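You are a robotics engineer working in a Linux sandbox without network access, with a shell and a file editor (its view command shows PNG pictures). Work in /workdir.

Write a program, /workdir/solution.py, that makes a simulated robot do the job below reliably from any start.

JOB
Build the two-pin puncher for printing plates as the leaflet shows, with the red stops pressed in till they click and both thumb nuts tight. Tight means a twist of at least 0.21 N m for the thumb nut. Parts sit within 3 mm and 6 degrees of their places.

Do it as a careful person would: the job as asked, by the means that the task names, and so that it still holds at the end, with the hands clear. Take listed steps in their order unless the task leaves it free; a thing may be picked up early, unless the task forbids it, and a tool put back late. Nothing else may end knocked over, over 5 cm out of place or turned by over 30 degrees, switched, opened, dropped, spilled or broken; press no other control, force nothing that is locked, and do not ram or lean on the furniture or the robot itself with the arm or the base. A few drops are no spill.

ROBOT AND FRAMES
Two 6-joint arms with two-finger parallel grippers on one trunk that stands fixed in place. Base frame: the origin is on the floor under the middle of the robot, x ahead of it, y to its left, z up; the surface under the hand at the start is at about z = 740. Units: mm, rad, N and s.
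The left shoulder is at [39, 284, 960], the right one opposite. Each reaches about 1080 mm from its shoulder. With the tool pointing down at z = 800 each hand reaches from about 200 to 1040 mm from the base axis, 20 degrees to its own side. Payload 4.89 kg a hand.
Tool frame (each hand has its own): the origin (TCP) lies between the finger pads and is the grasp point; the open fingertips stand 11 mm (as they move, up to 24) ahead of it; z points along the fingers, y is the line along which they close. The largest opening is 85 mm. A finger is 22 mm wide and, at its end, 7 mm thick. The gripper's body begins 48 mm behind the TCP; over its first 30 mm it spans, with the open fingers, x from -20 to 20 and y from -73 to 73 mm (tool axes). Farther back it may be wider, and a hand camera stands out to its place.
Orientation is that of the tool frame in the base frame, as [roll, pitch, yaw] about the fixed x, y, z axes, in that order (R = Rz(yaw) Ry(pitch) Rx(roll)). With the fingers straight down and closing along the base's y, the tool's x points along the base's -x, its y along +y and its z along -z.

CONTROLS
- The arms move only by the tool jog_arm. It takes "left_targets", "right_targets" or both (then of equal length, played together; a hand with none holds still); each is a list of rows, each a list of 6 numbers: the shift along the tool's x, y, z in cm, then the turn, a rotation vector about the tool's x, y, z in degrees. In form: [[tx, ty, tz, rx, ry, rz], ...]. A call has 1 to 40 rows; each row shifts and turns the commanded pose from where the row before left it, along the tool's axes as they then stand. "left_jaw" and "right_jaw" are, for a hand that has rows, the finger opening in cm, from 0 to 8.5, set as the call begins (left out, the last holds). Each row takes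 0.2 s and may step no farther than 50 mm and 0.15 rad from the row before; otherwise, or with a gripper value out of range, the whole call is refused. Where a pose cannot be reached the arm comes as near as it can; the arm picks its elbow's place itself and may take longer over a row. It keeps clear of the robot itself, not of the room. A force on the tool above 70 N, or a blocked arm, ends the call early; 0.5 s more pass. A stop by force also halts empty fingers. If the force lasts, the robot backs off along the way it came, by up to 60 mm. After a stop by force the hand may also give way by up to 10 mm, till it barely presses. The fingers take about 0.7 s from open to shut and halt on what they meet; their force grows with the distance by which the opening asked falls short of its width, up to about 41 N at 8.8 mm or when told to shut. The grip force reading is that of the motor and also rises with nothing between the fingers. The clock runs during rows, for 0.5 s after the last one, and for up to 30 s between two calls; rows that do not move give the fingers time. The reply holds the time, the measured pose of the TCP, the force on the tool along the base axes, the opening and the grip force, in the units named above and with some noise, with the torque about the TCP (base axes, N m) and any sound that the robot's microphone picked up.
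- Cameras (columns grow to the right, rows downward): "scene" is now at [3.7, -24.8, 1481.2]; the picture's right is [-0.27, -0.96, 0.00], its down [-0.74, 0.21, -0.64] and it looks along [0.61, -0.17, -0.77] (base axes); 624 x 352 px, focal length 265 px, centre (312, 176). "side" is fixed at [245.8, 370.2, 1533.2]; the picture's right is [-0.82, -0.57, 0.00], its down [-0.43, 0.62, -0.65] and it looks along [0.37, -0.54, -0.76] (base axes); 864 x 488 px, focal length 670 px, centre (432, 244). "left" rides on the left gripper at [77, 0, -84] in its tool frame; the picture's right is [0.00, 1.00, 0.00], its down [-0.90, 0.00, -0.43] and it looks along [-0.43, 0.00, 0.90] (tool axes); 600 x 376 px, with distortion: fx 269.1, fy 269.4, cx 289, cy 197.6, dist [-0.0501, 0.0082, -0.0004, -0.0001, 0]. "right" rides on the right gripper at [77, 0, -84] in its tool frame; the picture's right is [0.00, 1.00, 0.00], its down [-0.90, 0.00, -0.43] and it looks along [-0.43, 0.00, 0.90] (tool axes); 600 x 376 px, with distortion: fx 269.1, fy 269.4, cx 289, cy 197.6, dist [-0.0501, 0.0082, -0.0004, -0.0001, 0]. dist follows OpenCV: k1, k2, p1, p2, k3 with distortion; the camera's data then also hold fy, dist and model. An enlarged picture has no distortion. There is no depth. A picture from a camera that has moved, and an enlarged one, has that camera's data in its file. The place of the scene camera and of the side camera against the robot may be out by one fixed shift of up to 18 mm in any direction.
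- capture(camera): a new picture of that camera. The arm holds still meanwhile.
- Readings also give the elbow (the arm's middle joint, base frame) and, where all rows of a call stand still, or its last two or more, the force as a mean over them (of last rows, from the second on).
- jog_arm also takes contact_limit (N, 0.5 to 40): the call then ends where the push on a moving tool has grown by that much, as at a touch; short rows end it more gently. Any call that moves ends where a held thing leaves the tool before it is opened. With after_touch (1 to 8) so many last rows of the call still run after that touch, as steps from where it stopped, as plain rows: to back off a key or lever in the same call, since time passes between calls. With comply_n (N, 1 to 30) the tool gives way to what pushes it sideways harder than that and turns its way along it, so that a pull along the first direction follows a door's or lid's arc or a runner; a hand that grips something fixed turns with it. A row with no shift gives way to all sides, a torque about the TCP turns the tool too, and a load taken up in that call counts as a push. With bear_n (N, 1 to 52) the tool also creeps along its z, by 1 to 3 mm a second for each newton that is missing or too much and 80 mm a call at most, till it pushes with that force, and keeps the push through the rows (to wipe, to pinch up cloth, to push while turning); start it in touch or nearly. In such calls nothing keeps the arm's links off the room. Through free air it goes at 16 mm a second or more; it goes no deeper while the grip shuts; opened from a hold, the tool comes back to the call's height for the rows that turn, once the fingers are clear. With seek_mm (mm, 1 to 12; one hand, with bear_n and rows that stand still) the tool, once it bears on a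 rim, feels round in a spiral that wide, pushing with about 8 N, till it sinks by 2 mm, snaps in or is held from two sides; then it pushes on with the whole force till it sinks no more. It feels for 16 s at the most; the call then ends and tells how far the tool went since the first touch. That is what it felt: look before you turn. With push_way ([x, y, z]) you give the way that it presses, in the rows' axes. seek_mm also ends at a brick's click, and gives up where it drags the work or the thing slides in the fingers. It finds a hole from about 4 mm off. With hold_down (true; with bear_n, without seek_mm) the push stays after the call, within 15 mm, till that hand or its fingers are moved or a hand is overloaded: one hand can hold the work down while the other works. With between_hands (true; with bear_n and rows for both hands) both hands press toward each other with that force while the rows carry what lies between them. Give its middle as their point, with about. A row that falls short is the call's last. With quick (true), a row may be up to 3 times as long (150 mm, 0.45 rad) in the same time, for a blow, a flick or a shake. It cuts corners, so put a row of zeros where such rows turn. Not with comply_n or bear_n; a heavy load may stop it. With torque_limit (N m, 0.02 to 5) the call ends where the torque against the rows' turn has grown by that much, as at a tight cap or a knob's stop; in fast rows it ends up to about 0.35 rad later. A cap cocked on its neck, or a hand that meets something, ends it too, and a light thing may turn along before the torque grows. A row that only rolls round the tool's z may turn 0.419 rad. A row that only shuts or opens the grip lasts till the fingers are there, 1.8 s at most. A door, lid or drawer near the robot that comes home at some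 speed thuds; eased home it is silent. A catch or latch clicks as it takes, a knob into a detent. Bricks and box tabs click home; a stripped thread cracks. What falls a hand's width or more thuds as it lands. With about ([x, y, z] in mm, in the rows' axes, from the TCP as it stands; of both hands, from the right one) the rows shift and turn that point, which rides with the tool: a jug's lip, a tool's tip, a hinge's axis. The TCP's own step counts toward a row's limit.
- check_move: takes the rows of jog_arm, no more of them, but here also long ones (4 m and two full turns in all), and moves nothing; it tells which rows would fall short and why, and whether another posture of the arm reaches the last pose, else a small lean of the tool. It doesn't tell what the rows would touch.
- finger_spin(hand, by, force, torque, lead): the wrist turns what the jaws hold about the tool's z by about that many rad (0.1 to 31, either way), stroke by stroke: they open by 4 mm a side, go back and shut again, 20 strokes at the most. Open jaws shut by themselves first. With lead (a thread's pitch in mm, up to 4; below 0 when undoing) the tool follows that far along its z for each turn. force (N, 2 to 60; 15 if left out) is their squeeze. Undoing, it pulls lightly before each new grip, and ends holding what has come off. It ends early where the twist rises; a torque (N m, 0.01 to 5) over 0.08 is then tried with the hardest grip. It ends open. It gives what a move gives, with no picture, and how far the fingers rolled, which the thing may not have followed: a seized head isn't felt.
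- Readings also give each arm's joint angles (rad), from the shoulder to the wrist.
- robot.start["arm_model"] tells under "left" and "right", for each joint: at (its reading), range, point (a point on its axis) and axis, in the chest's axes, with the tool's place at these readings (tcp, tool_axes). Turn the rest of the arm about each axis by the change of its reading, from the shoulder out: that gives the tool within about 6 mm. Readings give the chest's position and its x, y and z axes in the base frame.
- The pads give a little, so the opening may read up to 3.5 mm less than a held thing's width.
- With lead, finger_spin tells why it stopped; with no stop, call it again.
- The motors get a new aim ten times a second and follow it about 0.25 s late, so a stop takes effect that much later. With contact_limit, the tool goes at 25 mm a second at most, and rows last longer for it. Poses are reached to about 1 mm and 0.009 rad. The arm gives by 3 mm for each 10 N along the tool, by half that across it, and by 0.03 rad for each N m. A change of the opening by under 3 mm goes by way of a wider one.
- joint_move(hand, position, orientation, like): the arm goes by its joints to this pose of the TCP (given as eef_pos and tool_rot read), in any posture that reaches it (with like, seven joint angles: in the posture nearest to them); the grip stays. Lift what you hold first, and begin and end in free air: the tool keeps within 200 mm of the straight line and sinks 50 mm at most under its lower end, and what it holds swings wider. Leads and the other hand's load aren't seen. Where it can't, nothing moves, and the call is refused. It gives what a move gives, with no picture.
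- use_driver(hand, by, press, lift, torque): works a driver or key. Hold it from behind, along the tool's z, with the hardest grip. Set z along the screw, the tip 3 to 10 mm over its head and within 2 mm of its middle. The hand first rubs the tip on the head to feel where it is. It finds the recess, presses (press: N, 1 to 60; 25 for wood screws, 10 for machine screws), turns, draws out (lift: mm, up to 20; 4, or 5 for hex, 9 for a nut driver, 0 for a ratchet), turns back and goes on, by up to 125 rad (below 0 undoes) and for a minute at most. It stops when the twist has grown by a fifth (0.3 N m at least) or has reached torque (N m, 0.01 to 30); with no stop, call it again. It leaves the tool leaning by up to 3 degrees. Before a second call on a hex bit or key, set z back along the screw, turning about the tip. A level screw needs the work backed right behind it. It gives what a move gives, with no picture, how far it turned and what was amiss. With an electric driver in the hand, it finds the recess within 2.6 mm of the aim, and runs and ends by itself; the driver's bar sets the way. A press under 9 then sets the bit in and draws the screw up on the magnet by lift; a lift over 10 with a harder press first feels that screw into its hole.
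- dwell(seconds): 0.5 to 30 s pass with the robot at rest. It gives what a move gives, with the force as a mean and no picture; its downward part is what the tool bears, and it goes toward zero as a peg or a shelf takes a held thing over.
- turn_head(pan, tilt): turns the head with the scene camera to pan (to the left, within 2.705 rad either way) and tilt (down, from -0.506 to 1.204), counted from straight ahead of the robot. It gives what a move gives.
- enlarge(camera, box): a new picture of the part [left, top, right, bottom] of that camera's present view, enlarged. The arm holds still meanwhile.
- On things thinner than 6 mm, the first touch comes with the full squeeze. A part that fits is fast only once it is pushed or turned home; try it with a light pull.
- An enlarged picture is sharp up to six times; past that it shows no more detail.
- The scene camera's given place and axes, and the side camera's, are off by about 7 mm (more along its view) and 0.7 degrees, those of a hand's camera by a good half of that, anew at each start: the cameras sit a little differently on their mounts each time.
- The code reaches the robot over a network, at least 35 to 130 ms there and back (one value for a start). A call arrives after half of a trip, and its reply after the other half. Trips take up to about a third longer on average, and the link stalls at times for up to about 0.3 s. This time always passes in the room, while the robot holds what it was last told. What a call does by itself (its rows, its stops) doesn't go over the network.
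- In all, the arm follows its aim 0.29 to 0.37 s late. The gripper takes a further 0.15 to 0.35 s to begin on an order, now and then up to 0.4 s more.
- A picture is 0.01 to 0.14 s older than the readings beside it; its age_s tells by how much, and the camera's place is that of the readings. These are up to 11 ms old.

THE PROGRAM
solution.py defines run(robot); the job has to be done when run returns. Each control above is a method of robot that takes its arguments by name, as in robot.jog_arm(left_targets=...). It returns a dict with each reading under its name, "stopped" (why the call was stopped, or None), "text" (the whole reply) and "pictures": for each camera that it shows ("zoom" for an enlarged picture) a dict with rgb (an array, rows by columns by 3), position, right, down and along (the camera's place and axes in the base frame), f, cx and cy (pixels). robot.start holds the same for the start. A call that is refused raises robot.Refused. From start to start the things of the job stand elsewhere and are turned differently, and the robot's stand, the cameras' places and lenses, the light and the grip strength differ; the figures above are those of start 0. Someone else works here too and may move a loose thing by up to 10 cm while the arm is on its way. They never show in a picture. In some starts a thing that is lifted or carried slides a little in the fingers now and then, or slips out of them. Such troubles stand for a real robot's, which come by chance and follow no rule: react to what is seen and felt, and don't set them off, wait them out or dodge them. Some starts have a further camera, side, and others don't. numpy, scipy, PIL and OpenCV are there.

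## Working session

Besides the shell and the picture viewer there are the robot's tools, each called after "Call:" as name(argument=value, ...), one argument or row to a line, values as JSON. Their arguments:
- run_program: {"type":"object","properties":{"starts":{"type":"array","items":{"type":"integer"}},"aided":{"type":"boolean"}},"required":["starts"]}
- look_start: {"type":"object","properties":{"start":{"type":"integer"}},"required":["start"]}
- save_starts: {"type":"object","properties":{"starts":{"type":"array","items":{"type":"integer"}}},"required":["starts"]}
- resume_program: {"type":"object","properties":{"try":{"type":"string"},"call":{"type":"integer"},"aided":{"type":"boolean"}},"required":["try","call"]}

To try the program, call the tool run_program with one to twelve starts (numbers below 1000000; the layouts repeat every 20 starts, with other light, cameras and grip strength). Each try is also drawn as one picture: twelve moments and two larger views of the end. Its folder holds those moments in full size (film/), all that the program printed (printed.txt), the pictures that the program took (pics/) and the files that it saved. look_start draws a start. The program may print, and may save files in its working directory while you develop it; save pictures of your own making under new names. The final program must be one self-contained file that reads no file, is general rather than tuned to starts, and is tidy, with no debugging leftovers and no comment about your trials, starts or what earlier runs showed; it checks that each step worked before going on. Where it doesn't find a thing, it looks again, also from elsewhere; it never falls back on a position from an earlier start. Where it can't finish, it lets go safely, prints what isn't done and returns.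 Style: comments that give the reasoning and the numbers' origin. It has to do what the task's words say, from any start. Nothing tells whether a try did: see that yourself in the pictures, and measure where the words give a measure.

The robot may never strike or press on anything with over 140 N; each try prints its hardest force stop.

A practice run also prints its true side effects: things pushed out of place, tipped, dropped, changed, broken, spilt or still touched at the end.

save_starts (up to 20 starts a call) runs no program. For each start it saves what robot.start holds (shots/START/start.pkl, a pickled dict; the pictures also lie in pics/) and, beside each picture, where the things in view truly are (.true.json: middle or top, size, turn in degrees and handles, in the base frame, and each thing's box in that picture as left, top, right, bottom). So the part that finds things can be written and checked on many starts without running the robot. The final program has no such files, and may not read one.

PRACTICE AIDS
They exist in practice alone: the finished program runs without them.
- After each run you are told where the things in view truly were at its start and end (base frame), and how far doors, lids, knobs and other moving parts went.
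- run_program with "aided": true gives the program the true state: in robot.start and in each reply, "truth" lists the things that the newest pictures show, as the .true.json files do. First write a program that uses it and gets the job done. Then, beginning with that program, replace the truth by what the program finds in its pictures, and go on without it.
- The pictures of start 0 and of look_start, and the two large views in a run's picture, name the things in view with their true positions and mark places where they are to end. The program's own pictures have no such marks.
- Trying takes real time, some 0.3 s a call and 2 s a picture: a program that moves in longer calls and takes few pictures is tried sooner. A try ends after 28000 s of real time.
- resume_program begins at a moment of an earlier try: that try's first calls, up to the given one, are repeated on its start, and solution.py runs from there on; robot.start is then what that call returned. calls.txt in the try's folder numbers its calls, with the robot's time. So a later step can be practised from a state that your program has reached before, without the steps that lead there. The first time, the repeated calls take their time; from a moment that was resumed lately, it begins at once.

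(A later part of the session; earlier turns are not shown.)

```bash
cd /workdir && cat src/10_geom.py src/15_debug.py src/20_shape.py src/25_parts.py
```

```text
import itertools
from typing import NamedTuple

import cv2
import numpy as np
from scipy.spatial.transform import Rotation

# ------------------------------------------------------------------ poses
# A pose is a 4x4 matrix; lengths are in mm, angles in rad.

EX, EY, EZ = np.eye(3)


def pose(position=(0, 0, 0), rotvec=(0, 0, 0)):
    T = np.eye(4)
    T[:3, :3] = Rotation.from_rotvec(np.array(rotvec, float)).as_matrix()
    T[:3, 3] = position
    return T


def upright(position, yaw=0.0):
    return pose(position, (0, 0, yaw))


def inv(T):
    return np.linalg.inv(T)


def apply(T, points):
    return np.asarray(points, float) @ T[:3, :3].T + T[:3, 3]


def shifted(T, by):
    return pose(by) @ T


def twisted(T, twist):
    """T after a shift and a turn about its own origin, both in outer axes."""
    out = pose(rotvec=twist[3:]) @ T
    out[:3, 3] = T[:3, 3] + twist[:3]
    return out


def turn_between(A, B):
    """The rotation vector, in outer axes, that takes A's axes to B's."""
    return Rotation.from_matrix(B[:3, :3] @ A[:3, :3].T).as_rotvec()


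def yaw_of(T):
    return np.arctan2(T[1, 0], T[0, 0])


def wrap(angle):
    return (angle + np.pi) % (2 * np.pi) - np.pi


def norm(v):
    return np.linalg.norm(v, axis=-1)


def unit(v):
    return v / np.maximum(norm(v), 1e-9)[..., None]


def flat_distance(A, B):
    return norm(A[:2, 3] - B[:2, 3])


def hand_down(position, yaw=0.0, lean=0.0):
    """Tool pose with the fingers down and the camera looking along `yaw`.

    A positive lean swings the fingertips forward, the way the camera looks.
    """
    return upright(position, yaw) @ pose(rotvec=(0, np.pi - lean, 0))


# DEBUG-BEGIN
import pickle
np.set_printoptions(precision=2, suppress=True, linewidth=200)
CALLS = [0]; TRUTHS = []
def note(*words):
    with open('trace.txt', 'a') as f: print(*words, file=f)
def trace(hand, control, args):
    CALLS[0] += 1
    r = hand.reply
    a = ' '.join(f'{len(v)}r' if 'targets' in k else f'{k.split("_")[-1]}={v:.3g}' for k, v in args.items() if k not in ('push_way', 'hand'))
    tail = r['text'].split('head pan, tilt')[-1].split('\n')[1:]
    note(f"  #{CALLS[0]} t{r['t']:.0f} {hand.side[0]} {control[:3]} {a} -> {np.array(hand.read('eef_pos'))} e{np.round(hand.tcp[:3,3]-hand.aim[:3,3],1)} w{hand.opening} g{hand.read('finger_force'):.0f} F{np.round(hand.read('contact_force'))}", ' | '.join(t[:130].replace("the force on the tool changed by as much as was asked; the commanded pose now lies on the row's line", 'TOUCH') for t in tail))
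def trace_view(hand, reply):
    pic = reply['pictures']['zoom']; TRUTHS.append(reply.get('truth') or [])
    CALLS[0] += 1
    pickle.dump(dict(pic={k: v for k, v in pic.items() if k != 'rgb'}, tcp=hand.tcp, mount=hand.mount, side=hand.side, green=hand.green, opening=hand.opening, truth=reply.get('truth')), open(f'v{CALLS[0]:03d}.pkl', 'wb'))
    note(f'  #{CALLS[0]} pic')
# DEBUG-END

# ----------------------------------------------------------------- shapes

def circle(x, y, z, r):
    a = np.linspace(0, 2 * np.pi, int(np.clip(6 * r, 20, 64)), endpoint=False)
    ring = np.c_[np.cos(a), np.sin(a), 0 * a]
    return r * ring + (x, y, z), np.cross(EZ, ring)


def line(a, b):
    a, b = np.array(a, float), np.array(b, float)
    n = int(np.clip(norm(b - a) / 1.2, 3, 60))
    t = (np.arange(n)[:, None] + 0.5) / n
    return a + t * (b - a), np.tile(unit(b - a), (n, 1))


class Shape:
    """A part as boxes, posts and holes, with its origin at its foot.

    box: (half x, half y, bottom, top)
    post: (x, y, radius, bottom, top, chamfer)
    hole: (x, y, radius, height of its mouth, chamfer)
    """

    def __init__(self, boxes=(), posts=(), holes=()):
        self.boxes, self.posts, self.holes = boxes, posts, holes
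        self.height = max([b[3] for b in boxes] + [p[4] for p in posts])
        self.radius = max([np.hypot(*b[:2]) for b in boxes] + [p[2] for p in posts])
        # The first solid is the widest; the finder goes by its top face.
        hx, hy, self.face = (*boxes[0][:2], boxes[0][3]) if boxes else (self.radius, self.radius, posts[0][4])
        self.corners = np.array(list(itertools.product((-hx, hx), (-hy, hy), (0, self.height))))

    def outline(self, eye):
        """Points on the edges as seen from `eye`, and their directions.

        The third result says where to test whether each point is hidden: a
        hole's inner edge lies inside the solid, so its mouth stands for it.
        """
        edges, lift = [], []
        for hx, hy, z0, z1 in self.boxes:
            corners = [(hx, hy), (-hx, hy), (-hx, -hy), (hx, -hy)]
            for a, b in zip(corners, corners[1:] + corners[:1]):
                edges += [line((*a, z), (*b, z)) for z in (z0, z1)]
        for x, y, r, z0, z1, c in self.posts:
            edges += [circle(x, y, z0 + c, r), circle(x, y, z1 - c, r)]
            if c:
                edges += [circle(x, y, z1, r - c)]
            away = np.hypot(eye[0] - x, eye[1] - y)
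            if away > 2 * r:
                for side in (1, -1):
                    a = np.arctan2(eye[1] - y, eye[0] - x) + side * np.arccos(r / away)
                    at = (x + r * np.cos(a), y + r * np.sin(a))
                    edges.append(line((*at, z0 + c), (*at, z1 - c)))
        lift += [0] * len(edges)
        for x, y, r, z, c in self.holes:
            edges.append(circle(x, y, z, r + c))
            lift.append(0)
            if c:
                edges.append(circle(x, y, z - c, r))
                lift.append(c)
        points, ways = (np.vstack(e) for e in zip(*edges))
        lift = np.repeat(lift, [len(e[0]) for e in edges])
        return points, ways, points + lift[:, None] * EZ

    def hides(self, points, eye, grown=-0.15):
        """Whether the solid, grown by so much, stands between eye and points."""
        ray = eye - points
        ray[abs(ray) < 1e-9] = 1e-9

        def slab(axis, low, high):
            t = (np.array([[low - grown], [high + grown]]) - points[:, axis]) / ray[:, axis]
            return t.min(0), t.max(0)

        def tube(x, y, r):
            p, d = points[:, :2] - (x, y), ray[:, :2]
            a, b, c = (d * d).sum(1), (p * d).sum(1), (p * p).sum(1) - (r + grown) ** 2
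            root = np.sqrt(np.maximum(b * b - a * c, 0))
            return (-b - root) / a, (-b + root) / a

        solids = [[slab(0, -hx, hx), slab(1, -hy, hy), slab(2, z0, z1)]
                  for hx, hy, z0, z1 in self.boxes]
        for x, y, r, z0, z1, c in self.posts:
            solids += [[tube(x, y, r), slab(2, z0 + c, z1 - c)],
                       [tube(x, y, r - c), slab(2, z0, z1)]]
        hidden = np.zeros(len(points), bool)
        for spans in solids:
            enter, leave = np.max([s[0] for s in spans], 0), np.min([s[1] for s in spans], 0)
            hidden |= np.maximum(enter, 0) < np.minimum(leave, 1)
        return hidden

    def distance(self, points):
        """How far points lie from the solid; below 0 inside it."""
        x, y, z = np.transpose(points)
        gaps = [(abs(x) - hx, abs(y) - hy, np.maximum(z0 - z, z - z1)) for hx, hy, z0, z1 in self.boxes]
        gaps += [(np.hypot(x - px, y - py) - r, np.maximum(z0 - z, z - z1)) for px, py, r, z0, z1, _ in self.posts]
        return np.min([norm(np.maximum(g, 0).T) + np.minimum(np.max(g, 0), 0) for g in gaps], 0)


# -------------------------------------------------------------- the parts
# All sizes were measured in close pictures of the kit, the seats by touch.

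TABLE = 740.0
AREA = np.array([(150, -800), (1100, 800)])  # corners of the table's part that the arms reach


def pair(x, y, *rest):
    return [(x, y, *rest), (-x, y, *rest)]


class Kind(NamedTuple):
    name: str
    shape: Shape
    colour: str            # of its widest face, as colour_masks names it
    least: float           # score in `sweep`, midway between the part's and its look-alikes'
    seats: list = []       # where its foot belongs, in the base's frame
    rise: float = 0.0      # how far over the seat it meets its hole or stud
    width: float = 0.0     # where it is gripped
    tips: float = 0.0      # height of the fingertips over its foot
    turns: tuple = tuple(np.radians(range(0, 360, 15)))  # the hand's yaws that fit it
    ground: str = 'table'  # the colour round it at the start
    foot: float = TABLE    # the height that it stands on at the start


BASE = Kind('base', Shape(boxes=[(125, 50, 0, 20)], posts=pair(95, 17, 4, 18, 61, 1.1),
                          holes=pair(50, -12, 10.4, 20, 0.8) + pair(22, 14, 3.3, 20, 0.8)),
            'blue', 0.33)
DIE = Kind('die', Shape(posts=[(0, 0, 10, 0, 21.2, 0.75)], holes=[(0, 0, 3.3, 21.2, 0.75)]),
           'black', 0.4, pair(50, -12, 10), rise=10, width=20, tips=12.7)
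STOP = Kind('red stop', Shape(posts=[(0, 0, 6.9, 7.5, 20.5, 0.2), (0, 0, 3, 0, 8.5, 0)]),
            'red', 0.4, pair(22, 14, 12.5), rise=7.5, width=14, tips=10.5, ground='wood', foot=TABLE + 30.5)
SPACER = Kind('spacer', Shape(posts=[(0, 0, 10.5, 0, 15, 0.6)], holes=[(0, 0, 4.4, 15, 0.65)]),
              'white', 0.33, pair(95, 17, 20), rise=41, width=21, tips=3)
PLATE = Kind('guide plate', Shape(boxes=[(110, 28, 0, 13)],
                                  holes=pair(95, 16, 4.4, 13, 0.7) + pair(50, -13, 9.2, 13, 0.7)),
             'white', 0.45, [(0, 1, 35)], rise=26, width=56, tips=2.5, turns=(0, np.pi))
NUT = Kind('thumb nut', Shape(posts=[(0, 0, 14, 5, 14, 0.6), (0, 0, 8, 0, 6, 0)], holes=[(0, 0, 4.4, 14, 0.6)]),
           'brass', 0.3, pair(95, 17, 48), rise=13, width=28, tips=4)
SPRING = Kind('spring', Shape(posts=[(0, 0, 8.8, 22.3, 23.7, 0), (0, 0, 8.1, 1.4, 22.3, 0), (0, 0, 8.8, 0, 1.4, 0)],
                              holes=[(0, 0, 4.2, 23.7, 0)]),
              'yellow', 0.22, pair(50, -12, 43), rise=5, width=17.6, tips=7)
PIN = Kind('pin', Shape(posts=[(0, 0, 8, 30.3, 43, 0.5), (0, 0, 3.15, 0, 31.5, 0.7), (0, 0, 4, 41.8, 51.8, 0.9)]),
           'grey', 0.48, pair(50, -12, 36.4), rise=30.3, width=16, tips=32)
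BAR = Kind('press bar', Shape(boxes=[(68, 12, 0, 13)], posts=[(0, 0, 19.7, 24.5, 37, 1.3), (0, 0, 8, 12, 25, 0)],
                              holes=pair(50, 0, 4.7, 13, 0)),
           'blue', 0.42, [(0, -12, 79.4)], rise=9, width=40, tips=22, turns=(np.pi / 2, -np.pi / 2))

LEAFLET_ORDER = [DIE, STOP, SPACER, PLATE, NUT, SPRING, PIN, BAR]
# The surest first: a spring could pass for a nut and a die for a pin, not the other way round.
SEARCH_ORDER = [PLATE, BAR, STOP, DIE, SPRING, SPACER, NUT, PIN]


def body_of(kind):
    return [(kind.shape, np.eye(4))]
```

```bash
cd /workdir && cat src/70_job.py
```

```text
# ------------------------------------------------------------------ the job

def grip_pose(kind, T, turn, lean):
    """The tool's pose to hold a part at T; leaning, a fingertip's corner reaches lower."""
    tips = T[:3, 3] + (kind.tips + 11 * np.sin(abs(lean))) * EZ
    return hand_down(tips, yaw_of(T) + turn, lean) @ pose(-tip_lead(kind.width) * EZ)


def freedoms_of(kind):
    return ON_TABLE if kind.shape.boxes else SLIDE_FLAT


class Job(Bench):

    # Planning

    def awkwardness(self, hand, kind, T, turn, lean, solids, headroom):
        """What it costs to hold a part so: a tight spot, a twisted wrist, a stretched arm."""
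        grip = grip_pose(kind, T, turn, lean)
        spare = min(hand.spare_reach(grip), hand.spare_reach(shifted(grip, headroom * EZ)))
        if spare < 10:
            return np.inf
        fingers, rest = np.split(apply(grip, hand_hull(kind.width + 14)), [6])
        # The stops' own block would count as being in the fingers' way.
        return (crowding(fingers, None if kind is STOP else self.room, solids, 10)
                + crowding(rest, self.room, solids, 10)
                + 3 * (hand.yaw(grip) - hand.heading(grip)) ** 2 + max(0, 80 - spare) / 6)

    def plans(self, kind, parts, targets):
        """Ways to bring one of the parts to one of the targets, the easiest first."""
        plans = []
        for hand, lean in itertools.product(self.hands, np.radians((0, 8, 16, 24))):
            at_parts = [np.array([self.awkwardness(hand, kind, part.pose, turn, lean, self.solids(part), 75)
                                  for turn in kind.turns]) for part in parts]
            at_targets = [np.array([self.awkwardness(hand, kind, T, turn, lean, self.solids(), kind.rise + 45)
                                    for turn in kind.turns]) for T in targets]
            for (part, taking), (T, setting) in itertools.product(zip(parts, at_parts), zip(targets, at_targets)):
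                costs = taking[:, None] + setting
                if kind is PLATE:  # the only part that doesn't fit turned round
                    costs[0, 1] = costs[1, 0] = np.inf
                a, b = np.unravel_index(costs.argmin(), costs.shape)
                cost = costs[a, b] + 200 * lean + 200 * (not hand.calibrated) + 5 * (hand.aim[2, 3] > self.HIGH - 20)
                if cost < np.inf:
                    plans.append((cost, hand, part, kind.turns[a], lean,
                                  T @ upright((0, 0, 0), kind.turns[b] - kind.turns[a])))
        for cost, hand, part, turn, lean, target in sorted(plans, key=lambda plan: plan[0]):
            self.use(hand)
            ends = [grip_pose(kind, T, turn, lean) for T in (part.pose, target)]
            if hand.can_go(*(shifted(T, up * EZ) for T in ends for up in (50, 0))):
                note(f'===== {kind.name} {hand.side} cost {cost:.0f} lean {np.degrees(lean):.0f} yaws', np.array([hand.yaw(T) - hand.heading(T) for T in ends]), part.pose[:2, 3], 'spare', [round(hand.spare_reach(T)) for T in ends])
                return hand, part, turn, lean, target

    # Taking a part

    def pick(self, hand, part, turn, lean):
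        kind, body = part.kind, body_of(part.kind)
        over = kind.shape.height - kind.tips + 12
        self.travel(hand, shifted(grip_pose(kind, part.pose, turn, lean), over * EZ), kind.width + 14, drop=40)
        view = hand.look(apply(part.pose, kind.shape.corners), 12)
        T, share = fit(view, body, part.pose, freedoms_of(kind), 8)
        note('LOOK', T[:3, 3] - part.pose[:3, 3], round(share, 2))
        if share < 0.45:
            raise Trouble(f'the {kind.name} is not where it was seen')
        grip = grip_pose(kind, T, turn, lean)
        hand.settle(shifted(grip, (over - 8) * EZ))
        if hand.feel(grip, 4, step=2):
            hand.rise(over)
            raise Trouble(f'the fingers met something at the {kind.name}')
        hand.set_jaw(0)
        if not -4 < hand.opening - kind.width < 2:
            width = hand.opening
            hand.set_jaw(kind.width + 14)
            hand.rise(over)
            raise Trouble(f'the fingers shut to {width:.1f} mm on the {kind.name}')
        # While the part still stands, its height is known, and one picture fixes it well.
        view = hand.look(apply(T, kind.shape.corners), 10)
        held, share = fit(view, body, T, freedoms_of(kind), 3)
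        hand.load = Load(kind, view, held)
        note('GRIP', held[:3, 3] - T[:3, 3], hand.load.grip[:3, 3], round(share, 2))
        self.loose = [other for other in self.loose if other is not part]
        hand.rise(12, step=4)

    # Mounting it

    def insert(self, hand, target):
        """Lower the held part into its place; true if it got to the full depth."""
        load, kind = hand.load, hand.load.kind
        load.follow(hand.look(apply(hand.tcp @ load.grip, kind.shape.corners), 10))
        goal = target @ inv(load.grip)

        def seated():
            note('DEPTH', apply(inv(target), apply(hand.tcp @ load.grip, kind.shape.corners[::2]).mean(0)), hand.heard)
            if kind is STOP:
                return 'snap' in hand.heard
            return (hand.tcp @ load.grip)[2, 3] - target[2, 3] < (9 if kind is NUT else 2)

        hand.settle(shifted(goal, (kind.rise + 3) * EZ))
        hand.heard = ''
        hand.feel(shifted(goal, -4 * EZ), 8 if kind is STOP else 4)
        for _ in range(2):
            if seated():
                return True
            hand.seek(10, 3)
        if seated():
            return True
        hand.go(shifted(hand.aim, (goal[2, 3] + kind.rise + 12 - hand.aim[2, 3]) * EZ), step=4)
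        return False

    def release(self, hand):
        kind, hand.load = hand.load.kind, None
        hand.set_jaw(kind.width + 10)
        hand.rise(kind.shape.height - kind.tips + 8, step=5)

    def see_mounted(self, hand, kind, seat, up=0.0):
        T = self.base @ seat
        view = hand.look(apply(T, kind.shape.corners), 12)
        cover = [(part.kind.shape, self.base @ part.pose) for part in self.built if part.pose is not seat]
        found, share = fit(view, body_of(kind), shifted(T, up * EZ), SLIDE, 4, cover)
        note('PLACED', kind.name, (inv(T) @ found)[:3, 3], round(share, 2))
        return (inv(T) @ found)[:3, 3], share

    def mount(self, kind):
        free = [seat for seat in kind.seats if not any(np.allclose(seat, part.pose[:3, 3]) for part in self.built)]
        parts = [part for part in self.loose if part.kind is kind]
        if not parts:
            raise Trouble(f'no loose {kind.name} is to be seen')
        plan = self.plans(kind, parts, [self.base @ pose(seat) for seat in free])
        if not plan:
            raise Trouble(f'no hand reaches the {kind.name} and its place')
        hand, part, turn, lean, target = plan
        seat = inv(self.base) @ target
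        self.pick(hand, part, turn, lean)

        def hover():
            self.travel(hand, shifted(self.base @ seat @ inv(hand.load.grip), (kind.rise + 12) * EZ), drop=30)

        hover()
        for attempt in range(4):
            if attempt or not self.base_in_place(hand):
                self.find_base_again(hand)
                hover()
            if self.insert(hand, self.base @ seat):
                break
        else:
            raise Trouble(f'the {kind.name} does not go in')
        self.release(hand)
        self.built.append(Part(kind, seat))
        if kind is NUT:
            self.tighten(seat)
        self.see_mounted(hand, kind, seat) if kind is not NUT else None

    def tighten(self, seat):
        solids = [s for s in self.solids() if not np.allclose(s[1], self.base @ seat)]

        def cost(way):
            # Each stroke turns the hand 2.6 rad clockwise.
            hand, turn = way
            return sum(self.awkwardness(hand, NUT, self.base @ seat, turn - by, 0, solids, 30)
                       for by in np.linspace(0, 2.7, 6)) + 20 * (hand.aim[2, 3] > self.HIGH - 20)

        hand, turn = min(itertools.product(self.hands, NUT.turns), key=cost)
        note('TIGHTEN', hand.side, round(cost((hand, turn))))
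        self.use(hand)
        grip, height, stopped = grip_pose(NUT, self.base @ seat, turn, 0), 7.3, None
        for _ in range(6):
            self.travel(hand, shifted(grip, 28 * EZ), NUT.width + 10)
            offset, share = self.see_mounted(hand, NUT, seat, height)
            if stopped and offset[2] < 1.5:
                return
            height = np.clip(offset[2], 0, 8)
            hand.settle(shifted(grip, height * EZ))
            stopped = hand.call('finger_spin', hand=hand.side, by=31, force=30, torque=0.3, lead=1.25)
            height = max(0, height - 1.25 * abs(hand.reply['fingers rolled']) / (2 * np.pi))
            hand.aim, hand.doubt = hand.tcp, 1.0
            note('SPIN', (inv(grip) @ hand.tcp)[:3, 3], hand.reply['fingers rolled'], stopped)
            hand.rise(25, step=5)
        raise Trouble('the nut does not tighten')

    def run(self):
        self.survey()
        self.find_base()
        self.calibrate_cameras()
        self.find_parts()
        troubles = 0
        for kind in LEAFLET_ORDER:
            while self.wanted(kind):
                try:
                    self.mount(kind)
                except Trouble as trouble:
                    print(trouble)
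                    note('TROUBLE', trouble)
                    troubles += 1
                    if troubles > 8 or any(hand.load for hand in self.hands) or 'no loose' in str(trouble):
                        return
                    self.survey()
                    self.find_parts()
        for hand in self.hands:
            self.park(hand)


def run(robot):
    Job(robot).run()
```

```bash
cd /workdir && cat src/30_view.py src/40_hand.py
```

```text
# ------------------------------------------------------ pictures and fits
# A "body" is a list of (shape, pose in the body's frame).

def tint_and_light(rgb):
    """The tint, as log(green / red) and log(green / blue), which shadows leave alone."""
    level = np.log(cv2.GaussianBlur(rgb.astype(np.float32), (0, 0), 1) + 6)
    return level[..., 1:2] - level[..., ::2], level[..., 1]


def table_tint(rgb):
    """The green table's tint for one camera, from a wide picture that it fills."""
    tint = tint_and_light(rgb)[0].reshape(-1, 2)
    return np.median(tint[(tint.min(1) > 0.02) & (tint.sum(1) > 0.12)], 0)


def colour_masks(rgb, green):
    """Sort the pixels by colour.

    Colours are counted from the table's, which takes out the camera's cast and
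    exposure. The middles were measured on the parts; the table itself scatters
    by 0.02, and anything grey lies 0.2 from it.
    """
    tint, light = tint_and_light(rgb)
    tint = tint - green
    table, grey = norm(tint) < 0.075, norm(tint - (-0.14, -0.15)) < 0.11
    light = light - np.median(light[table] if table.any() else light)
    masks = {'table': table,
             'grey': grey,
             'black': grey & (light < -0.1),
             'white': grey & (light > 0.15),
             'blue': norm(tint - (-0.03, -0.29)) < 0.08,
             'wood': norm(tint - (-0.43, 0.24)) < 0.16,
             'red': (tint[..., 0] < -0.7) & (abs(tint[..., 1]) < 0.25),
             'yellow': (tint[..., 1] > 0.45) | (tint[..., 1] > 0.1) & (tint[..., 0] > -0.28) & (light > 0.2)}
    # Seen from straight above, a nut glares white.
    masks['brass'] = masks['yellow'] | masks['white'] & (light > 0.35)
    return {name: mask.astype(np.float32) for name, mask in masks.items()}


class View:
    """One enlarged, and so undistorted, picture with its camera's pose."""

    def __init__(self, picture, tcp, mount, green):
        self.colours = colour_masks(picture['rgb'], green)
        self.rgb, self.f, self.tcp = picture['rgb'], picture['f'], tcp
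        self.place(mount)
        self.centre = np.array([picture['cx'], picture['cy']]) - 0.5
        self.size = np.array(self.rgb.shape[1::-1])
        # The root lifts the dark tones, where the die and the base have their edges.
        self.smooth = cv2.GaussianBlur(16 * np.sqrt(self.rgb.astype(np.float32) + 8), (0, 0), 1)
        self.gx, self.gy = (cv2.Sobel(self.smooth, -1, *d, scale=1 / 8) for d in ((1, 0), (0, 1)))
        # Most of any picture is plain, so the median slope is the camera's grain.
        self.faint = max(1.0, 3 * np.median(np.hypot(norm(self.gx), norm(self.gy))))

    def place(self, mount):
        self.camera = self.tcp @ mount
        self.eye = self.camera[:3, 3]

    def project(self, points):
        q = apply(inv(self.camera), points)
        return self.f * q[..., :2] / np.maximum(q[..., 2:], 1) + self.centre

    def on_level(self, uv, z):
        """Where the rays through pixels meet the level z."""
        xy = (np.asarray(uv, float) - self.centre) / self.f
        ray = np.concatenate([xy, np.ones_like(xy[..., :1])], -1) @ self.camera[:3, :3].T
        return self.eye + ray * (z - self.eye[2]) / np.minimum(ray[..., 2:], -1e-3)

    def spread(self, image, corner, cell, shape):
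        """An image of this view's size, laid out on a level grid that begins at `corner`."""
        q = apply(inv(self.camera), corner + cell * np.array([EY, EX, 0 * EZ]))
        K = np.array([[self.f, 0, self.centre[0]], [0, self.f, self.centre[1]], [0, 0, 1]])
        return cv2.warpPerspective(image, K @ np.c_[q[0] - q[2], q[1] - q[2], q[2]], shape[::-1],
                                   flags=cv2.WARP_INVERSE_MAP | cv2.INTER_LINEAR)

    def inside(self, uv, border=2):
        return ((uv >= border) & (uv < self.size - border - 1)).all(-1)

    def pixels_per_mm(self, point):
        return self.f / max(apply(inv(self.camera), point)[2], 1)

    @staticmethod
    def sample(image, uv):
        uv = np.atleast_2d(uv).astype(np.float32)
        grid = uv if uv.ndim == 3 else uv[None]
        out = cv2.remap(image, grid[..., 0], grid[..., 1], cv2.INTER_LINEAR,
                        borderMode=cv2.BORDER_REPLICATE)
        return out if uv.ndim == 3 else out[0]

    def hidden(self, points, solids, grown=-0.15):
        hidden = np.zeros(len(points), bool)
        for shape, T in solids:
            hidden |= shape.hides(apply(inv(T), points), apply(inv(T), self.eye), grown)
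        return hidden

    def edges(self, body, T, cover=()):
        """The body's visible edge points, their pixels and their normals there."""
        solids = [(shape, T @ L) for shape, L in body]
        found = []
        for shape, S in solids:
            points, ways, tests = shape.outline(apply(inv(S), self.eye))
            found.append((apply(S, points), ways @ S[:3, :3].T, apply(S, tests)))
        points, ways, tests = (np.vstack(a) for a in zip(*found))
        uv = self.project(points)
        seen = self.inside(uv) & ~self.hidden(tests, solids) & ~self.hidden(tests, cover, 0.5)
        along = unit(self.project(points + 0.1 * ways) - uv)
        return points[seen], uv[seen], np.c_[-along[:, 1], along[:, 0]][seen]

    def slope(self, uv, normals):
        """The change of colour across each edge, at a row of pixels per edge."""
        nx, ny = normals.T[..., None, None].astype(np.float32)
        return norm(self.sample(self.gx, uv) * nx + self.sample(self.gy, uv) * ny)

    def nearest_edges(self, uv, normals, reach):
        """How far along each normal the best edge lies; NaN where there is none."""
        steps = np.arange(-reach - 0.5, reach + 0.51, 0.5)
        g = self.slope(uv[:, None] + steps[:, None] * normals[:, None], normals)
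        mid = g[:, 1:-1]
        peak = (mid > g[:, :-2]) & (mid >= g[:, 2:]) & (mid > self.faint)
        merit = peak * np.minimum(mid, 4 * self.faint) * np.exp(-(steps[1:-1] / reach) ** 2)
        i, row = merit.argmax(1) + 1, np.arange(len(uv))
        a, b, c = g[row, i - 1], g[row, i], g[row, i + 1]
        offset = steps[i] + 0.25 * (a - c) / np.minimum(a - 2 * b + c, -1e-6)
        return np.where(peak.any(1), offset, np.nan)

    def best_shift(self, uv, normals, reach):
        """The shift of an outline, in pixels, that lays it on the most edges."""
        pick = slice(None, None, max(1, len(uv) // 250))
        uv, normals, best = uv[pick], normals[pick], np.zeros(2)
        step = max(1.0, reach / 24)
        for span, by in ((reach, step), (step, step / 3)):
            axis = np.arange(-span, span + by / 2, by)
            shifts = best + np.stack(np.meshgrid(axis, axis), -1).reshape(-1, 2)
            g = self.slope(uv[:, None] + shifts, normals)
            merit = (g / (g + 3 * self.faint)).mean(0)
            best = shifts[merit.argmax()]
        return best, merit.max()


ON_TABLE = np.eye(6)[[0, 1, 5]]
SLIDE_FLAT = np.eye(6)[:2]
SLIDE = np.eye(6)[:3]


def robust_step(J, miss, scale):
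    """Solve J step = miss, with little heed to rows that are off by more than `scale`."""
    step = np.zeros(J.shape[1])
    for _ in range(8):
        w = 1 / (1 + ((miss - J @ step) / scale) ** 2)
        step = np.linalg.solve(J.T @ (w[:, None] * J) + 0.02 * np.eye(len(step)), J.T @ (w * miss))
    return step


def fit_edges(view, edges, T, freedoms, search, widest):
    """Move a thing along the given twists till its `edges(T)` lie on the picture's.

    With `search` (mm) it first tries all places that far along the first two
    twists. Returns the pose and the share of the edges that the picture shows,
    in the direction where that is least: a plate's long sides alone don't tell
    where it is.
    """
    scale = view.pixels_per_mm(T[:3, 3])
    points, uv, normals = edges(T)
    if search and len(points) >= 12:
        shift, _ = view.best_shift(uv, normals, search * scale)
        mid = points.mean(0)
        J = view.project(mid + freedoms[:2, :3]) - view.project(mid)
        T = shifted(T, np.linalg.solve(J.T, shift) @ freedoms[:2, :3])
    # The last reach is under a chamfer's width, so that its two edges aren't mixed up.
    for reach in [r for r in (5.0, 3.0, 2.0, 1.4, 1.0, 0.6, 0.4, 0.3) if r <= widest]:
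        points, uv, normals = edges(T)
        miss = view.nearest_edges(uv, normals, max(1.5, reach * scale)) / scale if len(points) else np.zeros(0)
        seen = np.isfinite(miss)
        if seen.sum() < 12:
            return T, 0.0
        moved = [view.project(points + 1e-3 * (t[:3] + np.cross(t[3:], points - T[:3, 3]))) for t in freedoms]
        J = ((np.array(moved) - view.project(points)) * normals).sum(-1).T * 1e3 / scale
        T = twisted(T, robust_step(J[seen], miss[seen], reach / 3) @ freedoms)
    shown, wanted = normals[seen].T @ normals[seen], normals.T @ normals + np.eye(2)
    return T, np.linalg.eigvals(np.linalg.solve(wanted, shown)).real.min()


def fit(view, body, T, freedoms, search=0.0, cover=()):
    """Fit a body that the `cover` solids may hide; a long one may be turned by 2 degrees."""
    return fit_edges(view, lambda S: view.edges(body, S, cover), T, freedoms, search, 5 if body[0][0].boxes else 2)


# -------------------------------------------------------------- the hands

class Trouble(Exception):
    """A step didn't go as planned; the message says what was seen."""


def tip_lead(opening):
    """How far the fingertips stand ahead of the TCP (found by touching the table)."""
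    return float(np.interp(opening, (0, 16, 30, 43, 56, 70, 85), (23.8, 24.1, 23.6, 22.2, 19.8, 16.2, 11)))


def stated_mount():
    """The hand camera in the tool frame, as the robot's description gives it."""
    c, s = np.cos(np.radians(25.5)), np.sin(np.radians(25.5))
    mount = pose((77, 0, -84))
    mount[:3, :3] = np.array([[0, 1, 0], [-c, 0, -s], [-s, 0, c]]).T
    return mount


def rows_between(poses):
    moves = [inv(A) @ B for A, B in zip(poses, poses[1:])]
    return [[*(M[:3, 3] / 10).tolist(), *np.degrees(turn_between(np.eye(4), M)).tolist()] for M in moves]


class Hand:
    """One arm with its gripper and camera.

    Rows move the commanded pose, which no reading tells and which is truer than
    any one reading. So it is kept here as `aim`, with its variance as `doubt`.
    """

    STILL = [[0.0] * 6]

    def __init__(self, robot, side):
        self.robot, self.side, self.reply = robot, side, robot.start
        self.outward = 1 if side == 'left' else -1
        self.mount, self.calibrated = stated_mount(), False
        self.aim, self.doubt = self.tcp, 0.1
        self.load, self.heard, self.survey = None, '', []
        picture = robot.start['pictures'][side]
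        self.frame = np.array(picture['rgb'].shape[1::-1])
        self.focal, self.middle = picture['f'], np.array([picture['cx'], picture['cy']])
        self.green = table_tint(picture['rgb'])
        model = robot.start['arm_model'][side]
        p, across = np.array(model['point']), np.array(model['axis'][1])
        self.shoulder = p[0] + robot.start['chest position']
        self.stretch = norm(np.cross(p[3] - p[1], across)) + norm(np.cross(p[4] - p[3], across))
        self.wrist_aside = (p[5] - p[0]) @ across
        self.wrist_link = abs((p[6] - p[5]) @ model['axis'][5])
        self.wrist_to_tcp = abs((model['tcp'] - p[5]) @ model['axis'][6])

    # Readings

    def read(self, name):
        return self.reply[f'{self.side}_{name}']

    @property
    def tcp(self):
        return pose(self.read('eef_pos'), Rotation.from_euler('xyz', self.read('tool_rot')).as_rotvec())

    @property
    def opening(self):
        return self.read('grip_width')

    # Reach

    def heading(self, T):
        """The direction of the upright plane in which the arm works at this pose."""
        wrist = T[:3, 3] - self.wrist_to_tcp * T[:3, 2] - self.shoulder
        aside = np.clip(self.wrist_aside / norm(wrist[:2]), -1, 1)
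        return np.arctan2(wrist[1], wrist[0]) - np.arcsin(aside)

    def yaw(self, T):
        """The hand's yaw, counted the way round that the last joint can go."""
        return self.heading(T) + wrap(np.arctan2(T[1, 1], T[0, 1]) - np.pi / 2 - self.heading(T))

    def spare_reach(self, T):
        """How many mm the arm has left at this pose; below 0 it can't get there."""
        heading = self.heading(T)
        across = np.array([-np.sin(heading), np.cos(heading), 0])
        wrist = T[:3, 3] - self.wrist_to_tcp * T[:3, 2] - self.shoulder
        span = norm(np.cross(wrist - self.wrist_link * unit(np.cross(T[:3, 2], across)), across))
        # The last joint ends at 3.05 rad, and the elbow folds no closer than 130 mm.
        if abs(self.yaw(T) - heading) > 2.85 or span < 160:
            return -100.0
        return self.stretch - span

    def within_reach(self, T):
        """The pose, drawn toward the shoulder as far as it has to be."""
        inward = unit((self.shoulder - T[:3, 3]) * (1, 1, 0))
        return shifted(T, inward * np.clip(1.3 * (15 - self.spare_reach(T)), 0, 120))

    def can_go(self, *goals):
        """Ask the robot, which also knows where it would run into itself."""
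        path = self.way(goals, 60)
        rows = rows_between([self.aim] + path[::-(len(path) // 40 + 1)][::-1])
        return 'fall short' not in self.robot.check_move(**{f'{self.side}_targets': rows})['text']

    # Moving

    def call(self, control, **arguments):
        self.reply = getattr(self.robot, control)(**arguments)
        if 'commanded pose is now the measured one' in (self.reply['stopped'] or ''):
            self.aim, self.doubt = self.tcp, 0.1
        trace(self, control, arguments)
        self.heard += self.reply.get('heard') or ''
        if self.load and ('left the tool' in (self.reply['stopped'] or '')
                          or self.opening < self.load.kind.width / 2):
            lost, self.load = self.load, None
            self.aim, self.doubt = self.tcp, 1.0
            raise Trouble(f'the {lost.kind.name} slipped out of the {self.side} hand')
        return self.reply['stopped']

    def jog(self, rows, jaw=None, **options):
        if jaw is not None:
            options[f'{self.side}_jaw'] = float(np.clip(jaw / 10, 0, 8.5))
        return self.call('jog_arm', **{f'{self.side}_targets': rows}, **options)

    def between(self, A, B, step):
        """Poses from A to B, at most `step` mm and 0.14 rad apart."""
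        spin = self.yaw(B) - self.yaw(A)
        tip = turn_between(A, pose(rotvec=spin * -EZ) @ B)
        way = B[:3, 3] - A[:3, 3]
        n = int(np.ceil(max(norm(way) / step, np.hypot(spin, norm(tip)) / 0.14, 1e-6)))
        return [twisted(twisted(A, np.r_[way, tip] * t), np.r_[0, 0, 0, spin * t * EZ])
                for t in np.arange(1, n + 1) / n]

    def way(self, goals, step):
        """Poses through all the goals; each comes twice, as the lagging arm would cut corners."""
        path = [self.aim]
        for goal in goals:
            if not np.allclose(goal, path[-1], atol=1e-4):
                path += self.between(path[-1], goal, step) + [goal]
        return path[1:] or path

    def follow(self, poses, jaw=None, **options):
        """Play one row for each pose; tells why the arm stopped, if it did."""
        start = self.aim
        for i in range(0, len(poses), 40):
            path = [self.aim] + poses[i:i + 40]
            self.aim = path[-1]
            stopped = self.jog(rows_between(path), jaw, **options)
            if stopped and "on the row's line" in stopped:
                self.aim = min(path, key=lambda T: norm(T[:3, 3] - self.tcp[:3, 3]))
                self.doubt += 0.05
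            if stopped:
                return stopped
        steps = norm(np.diff([T[:3, 3] for T in [start] + poses], axis=0))
        if steps.max() > 0.01 and 'contact_limit' not in options:
            self.correct_aim(steps[steps > 0.01][-1], steps.sum())

    def correct_aim(self, last_step, length):
        """Weigh the reading against the reckoned aim, as a Kalman filter does.

        The tool scatters about its aim by 0.45 mm after a row of 1 mm and by
        1 mm after a long one. Tool angles are read to 0.001 rad, which makes
        the reckoning less sure with each mm travelled.
        """
        miss = self.tcp[:3, 3] - self.aim[:3, 3]
        if norm(miss) > 7 or norm(turn_between(self.aim, self.tcp)) > 0.03:
            self.aim, self.doubt = self.tcp, 1.0
            return
        self.doubt += 0.005 + (0.001 * length) ** 2
        gain = self.doubt / (self.doubt + np.interp(last_step, (1, 20), (0.45, 1.0)) ** 2)
        self.aim, self.doubt = shifted(self.aim, gain * miss), (1 - gain) * self.doubt

    def go(self, *goals, step=40, jaw=None):
        """Go through free air, and wait till the arm is steady enough for a picture."""
        for _ in range(2):
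            goal = goals[-1]
            stopped = self.follow(self.way(goals, step) + [goal] * 2, jaw)
            miss = norm(self.tcp[:3, 3] - goal[:3, 3])
            if stopped or miss < 7:
                break
            goals = [goal]
        if stopped or miss > 8:
            raise Trouble(f'the {self.side} hand stopped {miss:.0f} mm short ({stopped})')

    def settle(self, goal, way=EZ):
        """Go to a pose with care: the last 4 mm in short rows, from the given side."""
        self.go(shifted(goal, 4 * way), step=20)
        for back in (2, 0):
            self.go(shifted(goal, back * way), step=1)

    def feel(self, goal, limit, step=1.0):
        """Go slowly toward a pose; true if a touch ended the move."""
        return bool(self.follow(self.way([goal], step), contact_limit=limit))

    def rise(self, by, step=10, jaw=None):
        self.go(shifted(self.aim, by * EZ), step=step, jaw=jaw)

    def set_jaw(self, opening):
        # The gripper begins up to 0.75 s late and then needs up to 0.7 s.
        self.jog(self.STILL * 6, opening)

    def seek(self, force, width):
        """Bear straight down and feel round for a hole."""
        way = (self.tcp[:3, :3].T @ -EZ).tolist()
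        if not self.jog(self.STILL * 5, bear_n=force, push_way=way, seek_mm=width):
            self.aim, self.doubt = self.tcp, 4.0

    # Seeing

    def look(self, points, margin=12.0):
        """An enlarged picture that takes in these points and `margin` mm around them."""
        q = apply(inv(self.tcp @ self.mount), np.atleast_2d(points))
        depth = np.maximum(q[:, 2:], 20)
        uv, pad = self.focal * q[:, :2] / depth + self.middle, self.focal * margin / depth
        low, high = (uv - pad).min(0), (uv + pad).max(0)
        # Past six times a picture shows no more detail.
        size = self.frame * np.clip(((high - low) / self.frame).max(), 1 / 6, 1)
        corner = np.clip((low + high - size) / 2, 0, self.frame - size)
        return self.enlarge([*corner, *(corner + size)])

    def enlarge(self, box):
        reply = self.robot.enlarge(camera=self.side, box=[int(round(b)) for b in box])
        # The place given with a picture is less true than the tool's reading.
        view = View(reply['pictures']['zoom'], self.tcp, self.mount, self.green)
        trace_view(self, reply)
        return view
```

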